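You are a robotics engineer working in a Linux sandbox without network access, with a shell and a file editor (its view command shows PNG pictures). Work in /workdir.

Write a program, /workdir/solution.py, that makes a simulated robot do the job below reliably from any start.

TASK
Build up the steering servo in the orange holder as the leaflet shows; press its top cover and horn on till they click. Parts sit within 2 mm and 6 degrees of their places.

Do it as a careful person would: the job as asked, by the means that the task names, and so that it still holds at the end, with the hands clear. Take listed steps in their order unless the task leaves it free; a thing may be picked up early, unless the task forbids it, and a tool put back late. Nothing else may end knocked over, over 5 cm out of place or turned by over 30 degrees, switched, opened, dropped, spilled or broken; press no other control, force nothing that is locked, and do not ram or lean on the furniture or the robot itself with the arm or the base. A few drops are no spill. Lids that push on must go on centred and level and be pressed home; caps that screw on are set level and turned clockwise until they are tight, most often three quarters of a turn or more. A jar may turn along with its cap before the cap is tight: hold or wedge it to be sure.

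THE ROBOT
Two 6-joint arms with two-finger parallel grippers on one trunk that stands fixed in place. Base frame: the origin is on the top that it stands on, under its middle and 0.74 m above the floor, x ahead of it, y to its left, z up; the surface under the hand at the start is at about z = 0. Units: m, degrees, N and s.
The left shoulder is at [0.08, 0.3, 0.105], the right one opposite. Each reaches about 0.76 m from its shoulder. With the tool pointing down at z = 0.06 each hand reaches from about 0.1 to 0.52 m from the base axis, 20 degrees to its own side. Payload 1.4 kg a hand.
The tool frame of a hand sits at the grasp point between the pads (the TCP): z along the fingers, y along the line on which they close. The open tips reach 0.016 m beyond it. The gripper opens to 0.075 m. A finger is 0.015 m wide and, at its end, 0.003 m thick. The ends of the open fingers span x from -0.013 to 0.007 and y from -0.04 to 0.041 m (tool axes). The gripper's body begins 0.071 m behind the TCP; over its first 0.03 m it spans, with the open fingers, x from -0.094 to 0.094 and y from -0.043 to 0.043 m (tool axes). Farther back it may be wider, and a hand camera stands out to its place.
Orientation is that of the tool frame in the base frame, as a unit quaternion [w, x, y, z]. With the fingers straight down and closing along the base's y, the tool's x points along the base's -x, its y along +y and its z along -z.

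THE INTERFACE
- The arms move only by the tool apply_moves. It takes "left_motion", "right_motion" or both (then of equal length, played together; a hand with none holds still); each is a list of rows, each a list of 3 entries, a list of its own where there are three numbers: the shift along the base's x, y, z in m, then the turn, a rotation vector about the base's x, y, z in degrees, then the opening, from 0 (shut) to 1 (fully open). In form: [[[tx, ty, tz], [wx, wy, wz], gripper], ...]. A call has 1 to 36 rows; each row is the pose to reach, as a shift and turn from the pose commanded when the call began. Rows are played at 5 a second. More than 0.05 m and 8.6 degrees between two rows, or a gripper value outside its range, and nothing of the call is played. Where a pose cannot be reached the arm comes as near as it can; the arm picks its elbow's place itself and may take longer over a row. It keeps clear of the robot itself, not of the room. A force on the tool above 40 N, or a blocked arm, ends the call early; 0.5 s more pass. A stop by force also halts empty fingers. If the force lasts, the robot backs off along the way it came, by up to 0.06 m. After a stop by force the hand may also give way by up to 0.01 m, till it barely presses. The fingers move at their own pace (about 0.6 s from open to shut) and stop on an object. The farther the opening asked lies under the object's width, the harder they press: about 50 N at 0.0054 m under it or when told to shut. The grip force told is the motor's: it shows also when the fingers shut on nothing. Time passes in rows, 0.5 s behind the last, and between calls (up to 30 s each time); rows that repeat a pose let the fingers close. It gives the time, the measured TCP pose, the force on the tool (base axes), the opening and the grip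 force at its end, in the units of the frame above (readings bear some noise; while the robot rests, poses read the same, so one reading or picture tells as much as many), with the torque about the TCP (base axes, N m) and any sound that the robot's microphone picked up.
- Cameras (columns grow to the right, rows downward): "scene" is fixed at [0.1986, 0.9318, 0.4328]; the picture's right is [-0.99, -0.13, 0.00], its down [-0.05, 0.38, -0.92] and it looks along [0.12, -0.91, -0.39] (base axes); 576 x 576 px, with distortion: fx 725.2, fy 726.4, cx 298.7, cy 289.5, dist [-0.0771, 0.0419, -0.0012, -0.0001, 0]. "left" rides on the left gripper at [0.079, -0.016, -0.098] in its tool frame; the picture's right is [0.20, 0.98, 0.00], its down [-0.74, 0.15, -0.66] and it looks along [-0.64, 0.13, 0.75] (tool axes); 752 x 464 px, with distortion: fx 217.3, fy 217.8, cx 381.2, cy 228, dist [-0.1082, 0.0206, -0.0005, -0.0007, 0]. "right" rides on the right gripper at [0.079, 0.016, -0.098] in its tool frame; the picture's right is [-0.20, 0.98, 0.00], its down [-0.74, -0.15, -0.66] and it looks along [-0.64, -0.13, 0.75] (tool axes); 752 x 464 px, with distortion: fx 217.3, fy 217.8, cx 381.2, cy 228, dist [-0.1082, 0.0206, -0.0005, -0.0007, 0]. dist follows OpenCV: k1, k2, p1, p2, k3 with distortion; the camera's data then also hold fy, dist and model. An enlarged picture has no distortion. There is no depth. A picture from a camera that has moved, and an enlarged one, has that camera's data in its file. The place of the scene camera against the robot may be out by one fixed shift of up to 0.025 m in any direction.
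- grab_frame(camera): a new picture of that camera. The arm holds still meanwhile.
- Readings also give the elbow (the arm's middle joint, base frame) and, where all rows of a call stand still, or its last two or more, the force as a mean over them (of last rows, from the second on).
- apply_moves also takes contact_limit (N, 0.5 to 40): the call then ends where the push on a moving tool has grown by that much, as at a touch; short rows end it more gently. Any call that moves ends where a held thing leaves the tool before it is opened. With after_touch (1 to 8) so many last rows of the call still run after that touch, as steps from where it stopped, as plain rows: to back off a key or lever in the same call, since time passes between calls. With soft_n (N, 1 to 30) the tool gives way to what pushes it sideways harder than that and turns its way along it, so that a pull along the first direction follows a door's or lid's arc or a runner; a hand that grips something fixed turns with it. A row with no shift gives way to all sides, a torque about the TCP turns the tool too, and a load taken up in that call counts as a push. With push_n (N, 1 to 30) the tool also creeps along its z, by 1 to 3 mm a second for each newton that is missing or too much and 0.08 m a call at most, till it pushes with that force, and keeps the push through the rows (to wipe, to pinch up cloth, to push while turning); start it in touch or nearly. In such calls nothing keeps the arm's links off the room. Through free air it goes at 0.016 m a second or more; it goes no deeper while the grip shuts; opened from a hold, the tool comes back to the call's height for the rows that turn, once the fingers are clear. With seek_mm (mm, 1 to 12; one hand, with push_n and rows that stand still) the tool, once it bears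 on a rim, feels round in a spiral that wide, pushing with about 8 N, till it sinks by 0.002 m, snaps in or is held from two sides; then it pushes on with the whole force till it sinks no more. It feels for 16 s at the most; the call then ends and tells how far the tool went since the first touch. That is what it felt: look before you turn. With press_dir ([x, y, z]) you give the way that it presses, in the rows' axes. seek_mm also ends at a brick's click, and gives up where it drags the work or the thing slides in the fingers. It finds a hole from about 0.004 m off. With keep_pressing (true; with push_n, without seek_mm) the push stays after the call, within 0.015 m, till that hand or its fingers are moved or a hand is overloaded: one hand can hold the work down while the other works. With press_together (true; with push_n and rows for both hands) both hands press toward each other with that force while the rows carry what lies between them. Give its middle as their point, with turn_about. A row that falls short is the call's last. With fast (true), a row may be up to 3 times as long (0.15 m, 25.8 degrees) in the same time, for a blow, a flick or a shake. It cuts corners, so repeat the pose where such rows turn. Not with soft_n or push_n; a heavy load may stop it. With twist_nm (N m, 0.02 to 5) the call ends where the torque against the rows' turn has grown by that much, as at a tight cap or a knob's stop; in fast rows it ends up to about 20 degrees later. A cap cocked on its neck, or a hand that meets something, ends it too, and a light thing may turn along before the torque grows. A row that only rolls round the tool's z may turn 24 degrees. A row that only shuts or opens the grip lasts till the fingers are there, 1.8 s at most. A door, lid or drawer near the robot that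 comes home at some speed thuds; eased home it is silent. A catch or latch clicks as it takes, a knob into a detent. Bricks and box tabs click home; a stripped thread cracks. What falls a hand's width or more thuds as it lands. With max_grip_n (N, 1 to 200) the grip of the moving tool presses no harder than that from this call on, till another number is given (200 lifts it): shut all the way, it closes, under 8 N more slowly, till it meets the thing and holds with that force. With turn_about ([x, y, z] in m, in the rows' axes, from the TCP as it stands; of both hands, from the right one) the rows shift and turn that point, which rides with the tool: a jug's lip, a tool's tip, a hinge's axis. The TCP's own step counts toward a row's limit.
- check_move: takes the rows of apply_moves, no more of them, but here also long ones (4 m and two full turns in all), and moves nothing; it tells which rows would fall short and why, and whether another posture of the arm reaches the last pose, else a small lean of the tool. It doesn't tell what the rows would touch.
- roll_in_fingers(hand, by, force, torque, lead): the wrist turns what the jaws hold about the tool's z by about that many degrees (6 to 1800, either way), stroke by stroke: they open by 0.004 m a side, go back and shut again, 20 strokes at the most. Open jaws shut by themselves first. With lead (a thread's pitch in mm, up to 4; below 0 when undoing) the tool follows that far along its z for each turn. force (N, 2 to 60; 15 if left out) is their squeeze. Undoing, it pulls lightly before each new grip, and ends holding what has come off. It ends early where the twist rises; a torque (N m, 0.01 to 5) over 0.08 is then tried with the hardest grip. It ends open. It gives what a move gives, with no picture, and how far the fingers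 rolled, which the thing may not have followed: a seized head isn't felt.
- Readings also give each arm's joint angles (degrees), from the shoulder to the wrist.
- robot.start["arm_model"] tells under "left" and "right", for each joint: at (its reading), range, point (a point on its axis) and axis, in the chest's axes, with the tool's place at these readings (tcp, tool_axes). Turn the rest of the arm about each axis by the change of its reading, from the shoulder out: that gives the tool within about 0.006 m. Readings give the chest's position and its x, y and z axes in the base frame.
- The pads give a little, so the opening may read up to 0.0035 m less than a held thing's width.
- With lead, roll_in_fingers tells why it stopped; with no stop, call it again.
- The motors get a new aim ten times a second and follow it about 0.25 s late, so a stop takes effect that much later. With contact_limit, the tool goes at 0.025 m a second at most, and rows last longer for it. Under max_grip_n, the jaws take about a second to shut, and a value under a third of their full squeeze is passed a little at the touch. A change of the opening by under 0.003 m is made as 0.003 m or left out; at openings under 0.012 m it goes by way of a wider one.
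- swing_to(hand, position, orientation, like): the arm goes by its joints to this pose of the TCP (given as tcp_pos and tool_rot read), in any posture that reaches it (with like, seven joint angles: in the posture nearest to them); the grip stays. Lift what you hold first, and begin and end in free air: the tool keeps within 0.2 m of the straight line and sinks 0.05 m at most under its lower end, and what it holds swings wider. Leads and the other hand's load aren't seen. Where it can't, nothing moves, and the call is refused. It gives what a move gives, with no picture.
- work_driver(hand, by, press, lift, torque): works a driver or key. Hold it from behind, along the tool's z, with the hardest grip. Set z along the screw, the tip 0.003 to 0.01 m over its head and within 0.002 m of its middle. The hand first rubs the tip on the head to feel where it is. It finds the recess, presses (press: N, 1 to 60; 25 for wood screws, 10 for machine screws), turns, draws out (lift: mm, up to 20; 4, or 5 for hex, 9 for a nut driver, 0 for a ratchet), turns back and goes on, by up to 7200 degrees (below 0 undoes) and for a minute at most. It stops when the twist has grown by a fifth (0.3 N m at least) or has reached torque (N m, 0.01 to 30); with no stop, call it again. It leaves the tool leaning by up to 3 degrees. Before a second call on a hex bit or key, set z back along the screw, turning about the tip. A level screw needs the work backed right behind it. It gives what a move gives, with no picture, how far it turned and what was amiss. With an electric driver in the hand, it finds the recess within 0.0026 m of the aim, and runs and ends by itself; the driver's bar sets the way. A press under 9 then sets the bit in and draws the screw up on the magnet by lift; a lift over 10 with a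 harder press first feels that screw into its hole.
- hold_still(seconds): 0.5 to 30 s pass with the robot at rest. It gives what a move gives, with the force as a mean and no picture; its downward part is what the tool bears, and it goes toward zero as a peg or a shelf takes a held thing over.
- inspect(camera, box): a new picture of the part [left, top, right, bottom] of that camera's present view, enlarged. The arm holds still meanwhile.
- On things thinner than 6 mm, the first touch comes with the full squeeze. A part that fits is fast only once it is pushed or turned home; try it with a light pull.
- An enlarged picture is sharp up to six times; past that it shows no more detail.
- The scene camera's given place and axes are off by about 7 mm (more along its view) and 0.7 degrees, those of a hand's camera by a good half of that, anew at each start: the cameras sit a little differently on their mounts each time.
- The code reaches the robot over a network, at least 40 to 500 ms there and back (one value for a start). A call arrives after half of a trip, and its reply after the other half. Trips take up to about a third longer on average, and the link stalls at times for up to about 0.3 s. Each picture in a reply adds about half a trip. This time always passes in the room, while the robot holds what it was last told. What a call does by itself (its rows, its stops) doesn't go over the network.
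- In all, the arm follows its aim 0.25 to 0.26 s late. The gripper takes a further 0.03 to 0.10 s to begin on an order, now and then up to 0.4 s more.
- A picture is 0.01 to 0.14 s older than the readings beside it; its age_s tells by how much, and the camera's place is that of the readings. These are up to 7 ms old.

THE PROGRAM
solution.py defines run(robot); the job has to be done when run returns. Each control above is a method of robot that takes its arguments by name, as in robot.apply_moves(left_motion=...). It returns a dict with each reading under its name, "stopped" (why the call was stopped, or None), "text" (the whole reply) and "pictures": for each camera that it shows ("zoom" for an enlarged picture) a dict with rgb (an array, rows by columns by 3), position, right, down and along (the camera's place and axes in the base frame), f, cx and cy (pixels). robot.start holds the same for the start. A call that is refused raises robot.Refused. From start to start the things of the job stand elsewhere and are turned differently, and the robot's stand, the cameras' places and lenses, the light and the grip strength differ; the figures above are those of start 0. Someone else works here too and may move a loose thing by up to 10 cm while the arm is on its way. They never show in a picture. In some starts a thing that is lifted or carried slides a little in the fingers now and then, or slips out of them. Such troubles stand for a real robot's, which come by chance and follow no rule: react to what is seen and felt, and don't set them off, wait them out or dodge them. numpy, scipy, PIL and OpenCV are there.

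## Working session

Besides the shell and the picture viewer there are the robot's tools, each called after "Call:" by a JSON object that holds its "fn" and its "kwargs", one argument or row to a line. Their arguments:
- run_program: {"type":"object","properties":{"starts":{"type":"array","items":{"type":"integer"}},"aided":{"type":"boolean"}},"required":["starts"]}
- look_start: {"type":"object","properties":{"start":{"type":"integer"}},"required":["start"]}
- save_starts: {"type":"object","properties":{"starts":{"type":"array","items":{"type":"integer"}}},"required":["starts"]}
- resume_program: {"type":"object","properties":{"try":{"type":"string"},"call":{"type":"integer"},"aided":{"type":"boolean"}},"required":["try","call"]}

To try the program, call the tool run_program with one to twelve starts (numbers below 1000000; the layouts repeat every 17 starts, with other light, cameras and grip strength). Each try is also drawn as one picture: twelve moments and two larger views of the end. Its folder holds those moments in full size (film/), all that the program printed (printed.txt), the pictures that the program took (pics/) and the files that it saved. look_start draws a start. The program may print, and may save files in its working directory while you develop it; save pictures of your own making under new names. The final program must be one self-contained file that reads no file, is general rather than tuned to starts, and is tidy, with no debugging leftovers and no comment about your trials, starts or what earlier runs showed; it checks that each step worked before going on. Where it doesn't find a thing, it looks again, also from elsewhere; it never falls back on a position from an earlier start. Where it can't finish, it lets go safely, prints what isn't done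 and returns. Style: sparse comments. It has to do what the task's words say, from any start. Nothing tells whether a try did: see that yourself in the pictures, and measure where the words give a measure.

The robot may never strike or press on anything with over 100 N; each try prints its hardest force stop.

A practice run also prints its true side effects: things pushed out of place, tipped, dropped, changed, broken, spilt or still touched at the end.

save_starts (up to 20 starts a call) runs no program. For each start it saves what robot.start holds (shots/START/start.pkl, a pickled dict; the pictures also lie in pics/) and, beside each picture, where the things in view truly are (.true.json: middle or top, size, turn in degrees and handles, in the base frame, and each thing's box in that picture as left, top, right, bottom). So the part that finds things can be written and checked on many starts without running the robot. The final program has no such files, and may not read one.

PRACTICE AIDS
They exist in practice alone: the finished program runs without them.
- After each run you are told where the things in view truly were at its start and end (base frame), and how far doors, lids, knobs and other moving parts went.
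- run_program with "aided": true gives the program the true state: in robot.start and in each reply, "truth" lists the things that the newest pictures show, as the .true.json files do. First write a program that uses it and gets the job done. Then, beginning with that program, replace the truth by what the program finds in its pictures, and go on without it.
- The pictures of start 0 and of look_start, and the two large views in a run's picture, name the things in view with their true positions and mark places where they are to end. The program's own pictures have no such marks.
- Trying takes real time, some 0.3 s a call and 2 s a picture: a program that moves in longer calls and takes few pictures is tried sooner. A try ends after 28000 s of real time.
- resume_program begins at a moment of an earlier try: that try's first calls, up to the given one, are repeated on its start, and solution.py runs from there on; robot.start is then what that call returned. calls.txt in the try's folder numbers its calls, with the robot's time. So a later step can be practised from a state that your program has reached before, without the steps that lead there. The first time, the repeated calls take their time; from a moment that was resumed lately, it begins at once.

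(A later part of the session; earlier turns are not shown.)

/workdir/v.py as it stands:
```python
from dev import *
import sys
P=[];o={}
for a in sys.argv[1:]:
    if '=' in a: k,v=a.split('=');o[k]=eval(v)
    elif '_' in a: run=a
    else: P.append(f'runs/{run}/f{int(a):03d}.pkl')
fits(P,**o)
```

Call:
{"fn": "run_program", "kwargs": {
  "starts": [0]
}}

```text
start 0: the program ran to its end; ended at 443 s after 405 calls; force stops 0; side effects: none; picture: runs/016_start0/film.png
truly, at the start (base frame, m): servo case middle [0.268, -0.006, 0.03], turned 123.0 degrees; servo gear middle [0.356, 0.273, 0.024], turned -123.0 degrees; servo gear middle [0.413, 0.36, 0.025], turned -123.0 degrees; servo gear middle [0.457, 0.331, 0.025], turned -123.0 degrees; output gear middle [0.385, 0.317, 0.034], turned -123.0 degrees; ball bearing middle [0.428, 0.288, 0.023], turned -123.0 degrees; dust seal middle [0.399, 0.245, 0.022], turned -123.0 degrees; servo top cover middle [0.221, -0.107, 0.015], turned 56.0 degrees; servo horn middle [0.324, 0.209, 0.006], turned -69.0 degrees; peg block middle [0.406, 0.302, 0.013], turned -123.0 degrees; notebook middle [0.191, -0.438, 0.007], turned -143.0 degrees; leaflet middle [0.562, 0.001, 0.133], turned -126.0 degrees
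truly, at the end (base frame, m): servo case middle [0.318, 0.1, 0.036], turned -135.0 degrees; servo gear middle [0.319, 0.1, 0.048], turned 88.0 degrees; servo gear middle [0.319, 0.1, 0.058], turned -98.0 degrees; output gear middle [0.307, 0.088, 0.071], turned 129.0 degrees; ball bearing middle [0.307, 0.089, 0.067], turned -17.0 degrees; dust seal middle [0.307, 0.088, 0.075], turned 141.0 degrees; servo top cover middle [0.318, 0.1, 0.059], turned -135.0 degrees; servo horn middle [0.307, 0.088, 0.082], turned -180.0 degrees; notebook middle [0.191, -0.438, 0.007], turned -143.0 degrees; peg block middle [0.406, 0.302, 0.013], turned -123.0 degrees
  0.19 20.6 ] tilt [0.06 0.08] bore:0.73 disc:1.00 holes:0.71 gap 26.599999999999998
  f171 l holder ok q=0.93 n=252 (307.1,98.4,-0.2 yaw -134.0 tilt 0.2) fix 0.7/0.2 [frame:1.00 plate:1.00 rim:0.37 screws:0.92]
  f172 l holder ok q=0.93 n=277 (307.8,98.0,0.1 yaw -134.0 tilt 0.3) fix 0.8/0.1 [frame:1.00 plate:1.00 rim:0.33 screws:0.90]
    at [-2.91  0.1  16.23 -0.12  0.28  0.43] lag -0.2 [ 0.2 -0.5 -0.2] gap 26.599999999999998
  f173 l holder ok q=0.93 n=288 (307.3,99.0,-0.1 yaw -133.9 tilt 0.2) fix 0.4/0.1 [frame:1.00 plate:1.00 rim:0.39 screws:0.93]
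    at [ 0.32 -0.24 12.59  0.24  0.02  0.18] lag 1.6 [-0.8  0.8  0. ] gap 26.599999999999998
  f174 l holder ok q=0.94 n=305 (308.1,99.0,-0.2 yaw -134.1 tilt 0.2) fix 0.3/0.1 [frame:1.00 plate:0.99 rim:0.57 screws:0.93]
    at [ 1.47 -0.03  6.9   0.2   0.1   0.07] lag 2.2 [0.2 0.5 0.9] gap 26.599999999999998
  f175 l holder ok q=0.94 n=307 (307.7,98.7,0.3 yaw -133.8 tilt 0.1) fix 0.3/0.1 [frame:1.00 plate:1.00 rim:0.56 screws:0.93]
    at [ 0.66 -0.76  1.82  0.13  0.05  0.17] lag 1.1 [ 0.1 -1.   0.4] gap 26.599999999999998
  f176 l holder ok q=0.93 n=305 (308.4,99.4,-0.1 yaw -133.9 tilt 0.1) fix 0.8/0.1 [frame:1.00 plate:0.99 rim:0.51 screws:0.93]
    at [ 0.57 -0.76  0.83  0.14  0.03  0.12] lag 3.7 [ 0.5 -0.8  2.5] gap 26.599999999999998
    press [ 1.4 -1.3  5.8] 5.921140248004747 None
    press [-0.4 -1.1  6. ] 8.420021750648885 None
    press [-0.1 -0.1  5.7] 10.718811433715175 None
    press [-0.3  0.3  8.6] 13.117509544527493 None
    press [-0.4  0.  10.8] 15.516116319501123 None
    press [-1.  -0.8 11.7] 17.814631985516655 None
    press [-0.7  0.  11.3] 19.913056761265153 None
    press [-0.8 -0.1 13.8] 22.211390858567725 None
    press [-0.9  0.5 13.6] 24.509634483673267 None
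    >> None ['heard: snap']
    press [-2.3 -0.1 15.5] 26.307787838535575 snap
  f177 l holder ok q=0.93 n=307 (307.6,99.2,-1.5 yaw -133.8 tilt 0.3) fix 1.1/0.1 [frame:1.00 plate:0.99 rim:0.52 screws:0.93]
    at [ 1.08  0.31 -0.92  1.73 -1.33  0.27] lag 26.3 [-2.3 -0.1 15.5] gap 26.599999999999998
  f178 l holder ok q=0.94 n=311 (307.8,99.1,1.1 yaw -134.0 tilt 0.1) fix 0.7/0.0 [frame:1.00 plate:1.00 rim:0.59 screws:0.93]
    at [ 0.15 -0.74 -0.02  0.59 -0.18  0.06] lag 2.3 [-1.3  0.5 -0.4] gap 26.599999999999998
  f179 l holder ok q=0.93 n=281 (307.9,98.4,-0.3 yaw -134.0 tilt 0.1) fix 0.4/0.1 [frame:1.00 plate:1.00 rim:0.35 screws:0.92]
    set f180 q=0.88 [-0.35 -0.37 -0.18 -0.09 -0.04  0.23] bore:0.57 disc:0.88 holes:1.00
```

```bash
cd /workdir; grep -v "holder ok" runs/016_start0/printed.txt | cut -c1-200 | awk '/plan top cover/{p=1} p'; grep "load f\|set f" runs/016_start0/printed.txt | head -18
```

```text
== plan top cover 7.1 left [ 20.   236.3   46.05] call 269
  f123 l top cover ok q=0.99 n=194 (210.5,-111.0,1.8 yaw 56.4 tilt 0.4) fix 1.1/0.2 [body:0.99 bore:0.94 ring:1.00]
  f124 l top cover ok q=0.96 n=294 (210.3,-111.5,1.8 yaw 56.6 tilt 0.5) fix 1.6/0.3 [body:0.93 bore:0.93 ring:1.00]
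  f125 l top cover ok q=0.86 n=270 (210.6,-110.9,-0.1 yaw 56.7 tilt 0.1) fix 0.2/0.0 [body:0.88 bore:0.93 ring:0.83]
  f126 l top cover ok q=0.82 n=254 (211.2,-110.7,0.2 yaw 56.7 tilt 0.1) fix 0.1/0.1 [body:0.84 bore:1.00 ring:0.77]
  f127 l top cover ok q=0.81 n=249 (211.5,-110.6,0.0 yaw 56.9 tilt 0.1) fix 0.0/0.0 [body:0.86 bore:0.93 ring:0.74]
  f128 l top cover ok q=0.84 n=264 (211.8,-110.5,-0.0 yaw 56.8 tilt 0.1) fix 0.0/0.0 [body:0.87 bore:0.96 ring:0.79]
    took [ 7.62  0.   27.18]
    load f129 q=0.75 [ 7.46 -0.14 26.68] tilt [-0.19  0.45] body:0.66 bore:0.47 ring:0.85 gap 31.4
    load f130 q=0.77 [ 7.46 -0.32 26.92] tilt [-0.05  0.27] body:0.66 bore:0.90 ring:0.84 gap 31.4
    at [ 0.53 -0.35 49.26 -0.13 -0.17  0.02] lag 0.1 [ 0.3 -0.9  0.4] gap 31.4
    at [ 0.45  0.36 45.01 -0.   -0.09  0.1 ] lag 1.1 [ 0.5 -0.7  0.4] gap 31.4
    at [ 0.37  0.39 44.07 -0.01 -0.09  0.1 ] lag 0.0 [ 0.4 -1.7  0.5] gap 31.4
    at [ 0.27  0.55 37.41  0.1  -0.11  0.15] lag 1.4 [-0.3 -0.5  0. ] gap 31.4
    at [-0.88 -0.16 31.98  0.06 -0.1   0.17] lag 0.5 [ 0.6  0.5 -0.5] gap 31.4
    at [-0.84 -0.47 26.89  0.05 -0.07  0.2 ] lag 0.9 [-0.6  0.8  0.1] gap 31.4
    at [-0.94  0.31 22.86  0.23 -0.01  0.23] lag 1.9 [ 0.7 -1.   1. ] gap 31.4
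    at [-0.35 -1.26 17.76  0.07 -0.05  0.34] lag 1.0 [ 1.   0.3 -1. ] gap 31.4
    at [ 0.12  1.11 13.57  0.23 -0.02  0.36] lag 1.9 [-0.7 -0.3  0.6] gap 31.4
    at [ 0.54 -0.49  9.08  0.   -0.03  0.41] lag 1.5 [0.2 0.9 0.5] gap 31.4
    at [ 0.38  0.92  5.55  0.24 -0.03  0.37] lag 2.5 [-0.6  0.5  0.2] gap 31.4
    at [ 0.52  0.6   2.6   0.36 -0.1   0.39] lag 3.2 [ 1.6 -1.   1.8] gap 31.4
    at [ 0.49  0.6   2.39  0.33 -0.11  0.2 ] lag 5.2 [ 0.7 -1.6  5.1] gap 31.4
    press [ 1.1 -3.1  6.2] 7.593966592917468 None
    press [ 0.9 -1.8  7.9] 9.89146527596128 None
    press [-0.1 -1.2  9.3] 12.188853733068129 None
    press [ 0.2 -1.1  9.4] 14.486132177863581 None
    press [-0.6 -1.   9. ] 16.88330082683524 None
    >> None ['heard: snap']
    press [-2.   0.5 11.1] 18.480359900796415 snap
    at [ 0.78 -0.15  1.26  1.52  0.04 -0.15] lag 18.5 [-2.   0.5 11.1] gap 31.4
    at [ 0.97 -0.56  1.71  0.8   0.09 -0.2 ] lag 2.1 [-2.5  3.2  0.1] gap 31.4
    set f148 q=0.73 [ 1.17 -0.38  1.29 -0.31  0.09  0.32] body:0.59 bore:0.89 ring:0.88
== plan dust seal 7.4 left [   0.    -54.06 -148.95] call 328
  f149 l peg block ok q=1.00 n=249 (391.4,307.5,0.3 yaw -122.4 tilt 0.7) fix 0.5/0.4 [slab:1.00]
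  f150 l dust seal ok q=0.98 n=123 (385.9,248.5,19.6 yaw -122.6 tilt 0.2) fix 0.2/0.1 [lip:0.88 rim:1.00]
  f151 l dust seal ok q=0.96 n=128 (385.5,248.2,19.5 yaw -122.9 tilt 0.3) fix 0.2/0.0 [lip:0.78 rim:1.00]
  f152 l dust seal ok q=0.95 n=130 (385.4,248.4,19.8 yaw -123.5 tilt 0.3) fix 0.1/0.0 [lip:0.75 rim:1.00]
    took [ 1.58  0.   11.97]
    load f153 q=0.97 [ 1.18  0.04 11.86] tilt [ 0.27 -0.37] lip:0.89 rim:1.00 gap 15.2
    load f154 q=0.95 [ 1.09  0.03 11.97] tilt [0.01 0.03] lip:0.82 rim:1.00 gap 15.2
    at [-0.02  0.29 20.14 -0.15 -0.16 -0.  ] lag 0.0 [ 2.6 -2.  -0.1] gap 15.2
    at [-0.48  0.36 16.38 -0.11 -0.02  0.  ] lag 1.1 [ 0.  -0.8  0. ] gap 15.2
    at [ 0.24  0.37 14.52 -0.24 -0.22 -0.  ] lag -0.5 [ 0.7 -0.2  0.9] gap 15.2
    at [ 0.84  0.16  7.   -0.15  0.04  0.  ] lag 1.4 [ 1.2 -1.3  0.7] gap 15.2
    at [-0.42  0.43  5.26 -0.13  0.15 -0.  ] lag 3.6 [0.4 0.3 1.1] gap 15.2
    at [-0.54  0.46  5.31 -0.16  0.15 -0.  ] lag 5.8 [-2.2 -0.8  2.9] gap 15.2
    at [-0.53  0.42  5.55 -0.17  0.15 -0.  ] lag 1.3 [-0.6  0.3  0.4] gap 15.2
    set f164 q=0.73 [-0.67 -1.8   3.59  0.07 -0.12  0.9 ] lip:0.70 rim:0.74
== plan horn 12.6 left [  10.     -3.92 -114.18] call 362
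  f165 l horn ok q=0.96 n=206 (311.4,211.3,-1.4 yaw 21.7 tilt 0.2) fix 1.3/0.4 [bore:1.00 disc:0.92 holes:0.99]
  f166 l horn ok q=0.95 n=261 (312.3,209.9,0.8 yaw 21.9 tilt 0.2) fix 0.6/0.1 [bore:1.00 disc:0.97 holes:0.91]
  f167 l horn ok q=0.94 n=271 (310.5,209.5,-0.5 yaw 21.7 tilt 0.3) fix 0.4/0.1 [bore:0.89 disc:0.97 holes:0.91]
  f168 l horn ok q=0.95 n=277 (310.6,209.4,0.2 yaw 21.8 tilt 0.3) fix 0.1/0.1 [bore:0.95 disc:0.97 holes:0.92]
    took [ 2.85  0.   19.91]
    load f169 q=0.86 [ 2.39  0.17 20.51] tilt [0.25 0.61] bore:0.81 disc:1.00 holes:0.73 gap 26.599999999999998
    load f170 q=0.84 [ 2.35  0.19 20.6 ] tilt [0.06 0.08] bore:0.73 disc:1.00 holes:0.71 gap 26.599999999999998
    at [-2.91  0.1  16.23 -0.12  0.28  0.43] lag -0.2 [ 0.2 -0.5 -0.2] gap 26.599999999999998
    at [ 0.32 -0.24 12.59  0.24  0.02  0.18] lag 1.6 [-0.8  0.8  0. ] gap 26.599999999999998
    at [ 1.47 -0.03  6.9   0.2   0.1   0.07] lag 2.2 [0.2 0.5 0.9] gap 26.599999999999998
    at [ 0.66 -0.76  1.82  0.13  0.05  0.17] lag 1.1 [ 0.1 -1.   0.4] gap 26.599999999999998
    at [ 0.57 -0.76  0.83  0.14  0.03  0.12] lag 3.7 [ 0.5 -0.8  2.5] gap 26.599999999999998
    press [ 1.4 -1.3  5.8] 5.921140248004747 None
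    press [-0.4 -1.1  6. ] 8.420021750648885 None
    press [-0.1 -0.1  5.7] 10.718811433715175 None
    press [-0.3  0.3  8.6] 13.117509544527493 None
    press [-0.4  0.  10.8] 15.516116319501123 None
    press [-1.  -0.8 11.7] 17.814631985516655 None
    press [-0.7  0.  11.3] 19.913056761265153 None
    press [-0.8 -0.1 13.8] 22.211390858567725 None
    press [-0.9  0.5 13.6] 24.509634483673267 None
    >> None ['heard: snap']
    press [-2.3 -0.1 15.5] 26.307787838535575 snap
    at [ 1.08  0.31 -0.92  1.73 -1.33  0.27] lag 26.3 [-2.3 -0.1 15.5] gap 26.599999999999998
    at [ 0.15 -0.74 -0.02  0.59 -0.18  0.06] lag 2.3 [-1.3  0.5 -0.4] gap 26.599999999999998
    set f180 q=0.88 [-0.35 -0.37 -0.18 -0.09 -0.04  0.23] bore:0.57 disc:0.88 holes:1.00
    load f011 q=0.93 [ 4.88 -0.34 38.2 ] tilt [0.99 0.92] body:1.00 foot:0.85 motor:1.00 pins:0.60 gap 31.4
    load f012 q=0.88 [ 4.68 -0.36 38.41] tilt [0.34 0.11] body:0.87 foot:1.00 motor:1.00 pins:0.35 gap 31.4
    set f027 q=0.98 [-0.49  0.01 -0.03 -0.26 -0.06  0.05] body:1.00 motor:1.00 pins:0.71
    load f033 q=0.83 [ 0.75  0.13 12.89] tilt [3.41 0.14] bore:1.00 teeth:0.80 gap 20.7
    load f034 q=0.86 [ 0.82  0.15 12.85] tilt [ 0.15 -0.57] bore:0.74 teeth:0.88 gap 20.7
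    set f051 q=0.90 [ 0.01 -0.35  1.25  0.18 -0.09  4.97] bore:0.69 teeth:0.92
    load f056 q=0.84 [ 2.49  0.03 13.36] tilt [0.06 1.08] bore:0.48 teeth:0.92 gap 22.2
    load f057 q=0.88 [ 2.46  0.03 13.5 ] tilt [ 0.11 -0.04] bore:0.50 teeth:0.97 gap 22.2
    set f070 q=0.78 [-0.39 -0.1   1.22 -0.23  0.07  4.77] bore:0.52 teeth:0.81
    load f076 q=0.88 [ 4.18 -0.02 13.36] tilt [-0.95  0.61] bore:1.00 teeth:0.86 gap 21.8
    load f077 q=0.85 [ 4.31 -0.06 13.14] tilt [-0.12  0.21] bore:1.00 teeth:0.82 gap 21.8
    set f087 q=0.83 [ 0.84 -0.05  1.11 -0.15 -0.07  0.13] bore:0.56 teeth:0.86
    load f092 q=0.93 [ 1.25 -0.05 14.29] tilt [-0.73  1.59] bore:1.00 teeth:0.91 gap 20.7
    load f093 q=0.95 [ 1.18 -0.04 14.4 ] tilt [0.14 0.35] bore:1.00 teeth:0.94 gap 20.7
    set f102 q=0.85 [-0.33 -0.15  1.58 -0.03 -0.26  0.02] bore:1.00 teeth:0.83
    load f107 q=0.87 [-0.75  0.21 14.6 ] tilt [2.04 1.43] inner:0.84 outer:0.83 race:1.00 gap 15.2
    load f108 q=0.87 [-0.76  0.19 14.66] tilt [ 0.45 -0.  ] inner:0.84 outer:0.84 race:1.00 gap 15.2
    set f122 q=0.75 [ 0.78  0.57  1.11 -0.13  0.12 -0.65] inner:0.73 outer:0.78 race:0.73
```

View /workdir/runs/016_start0/film.png

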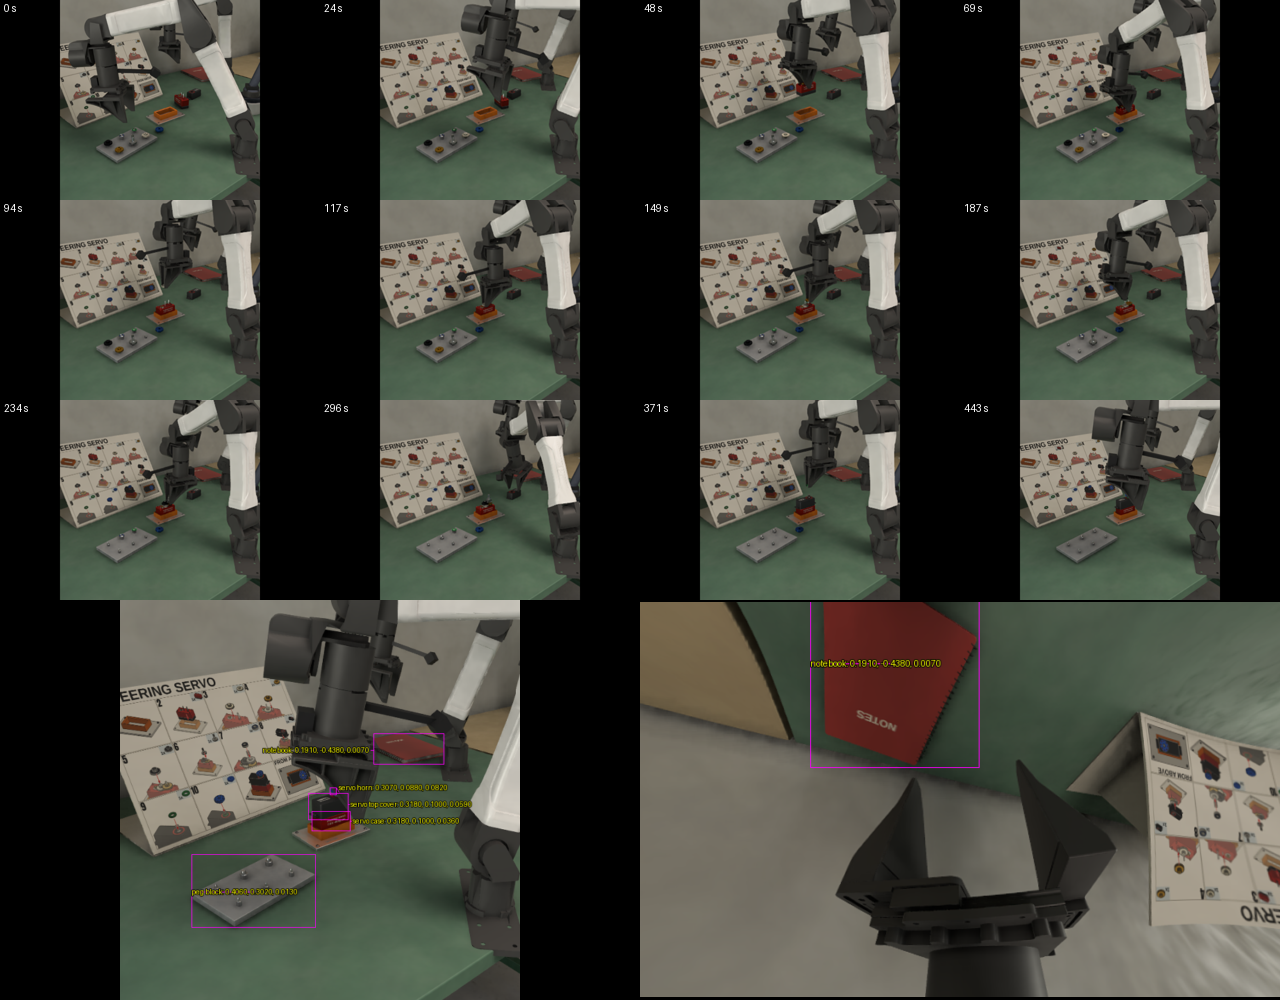

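```bash
cd /workdir && python3 v.py 016_start0 148 164 180 122 102 51 n=480
```

```text
(no output)
```

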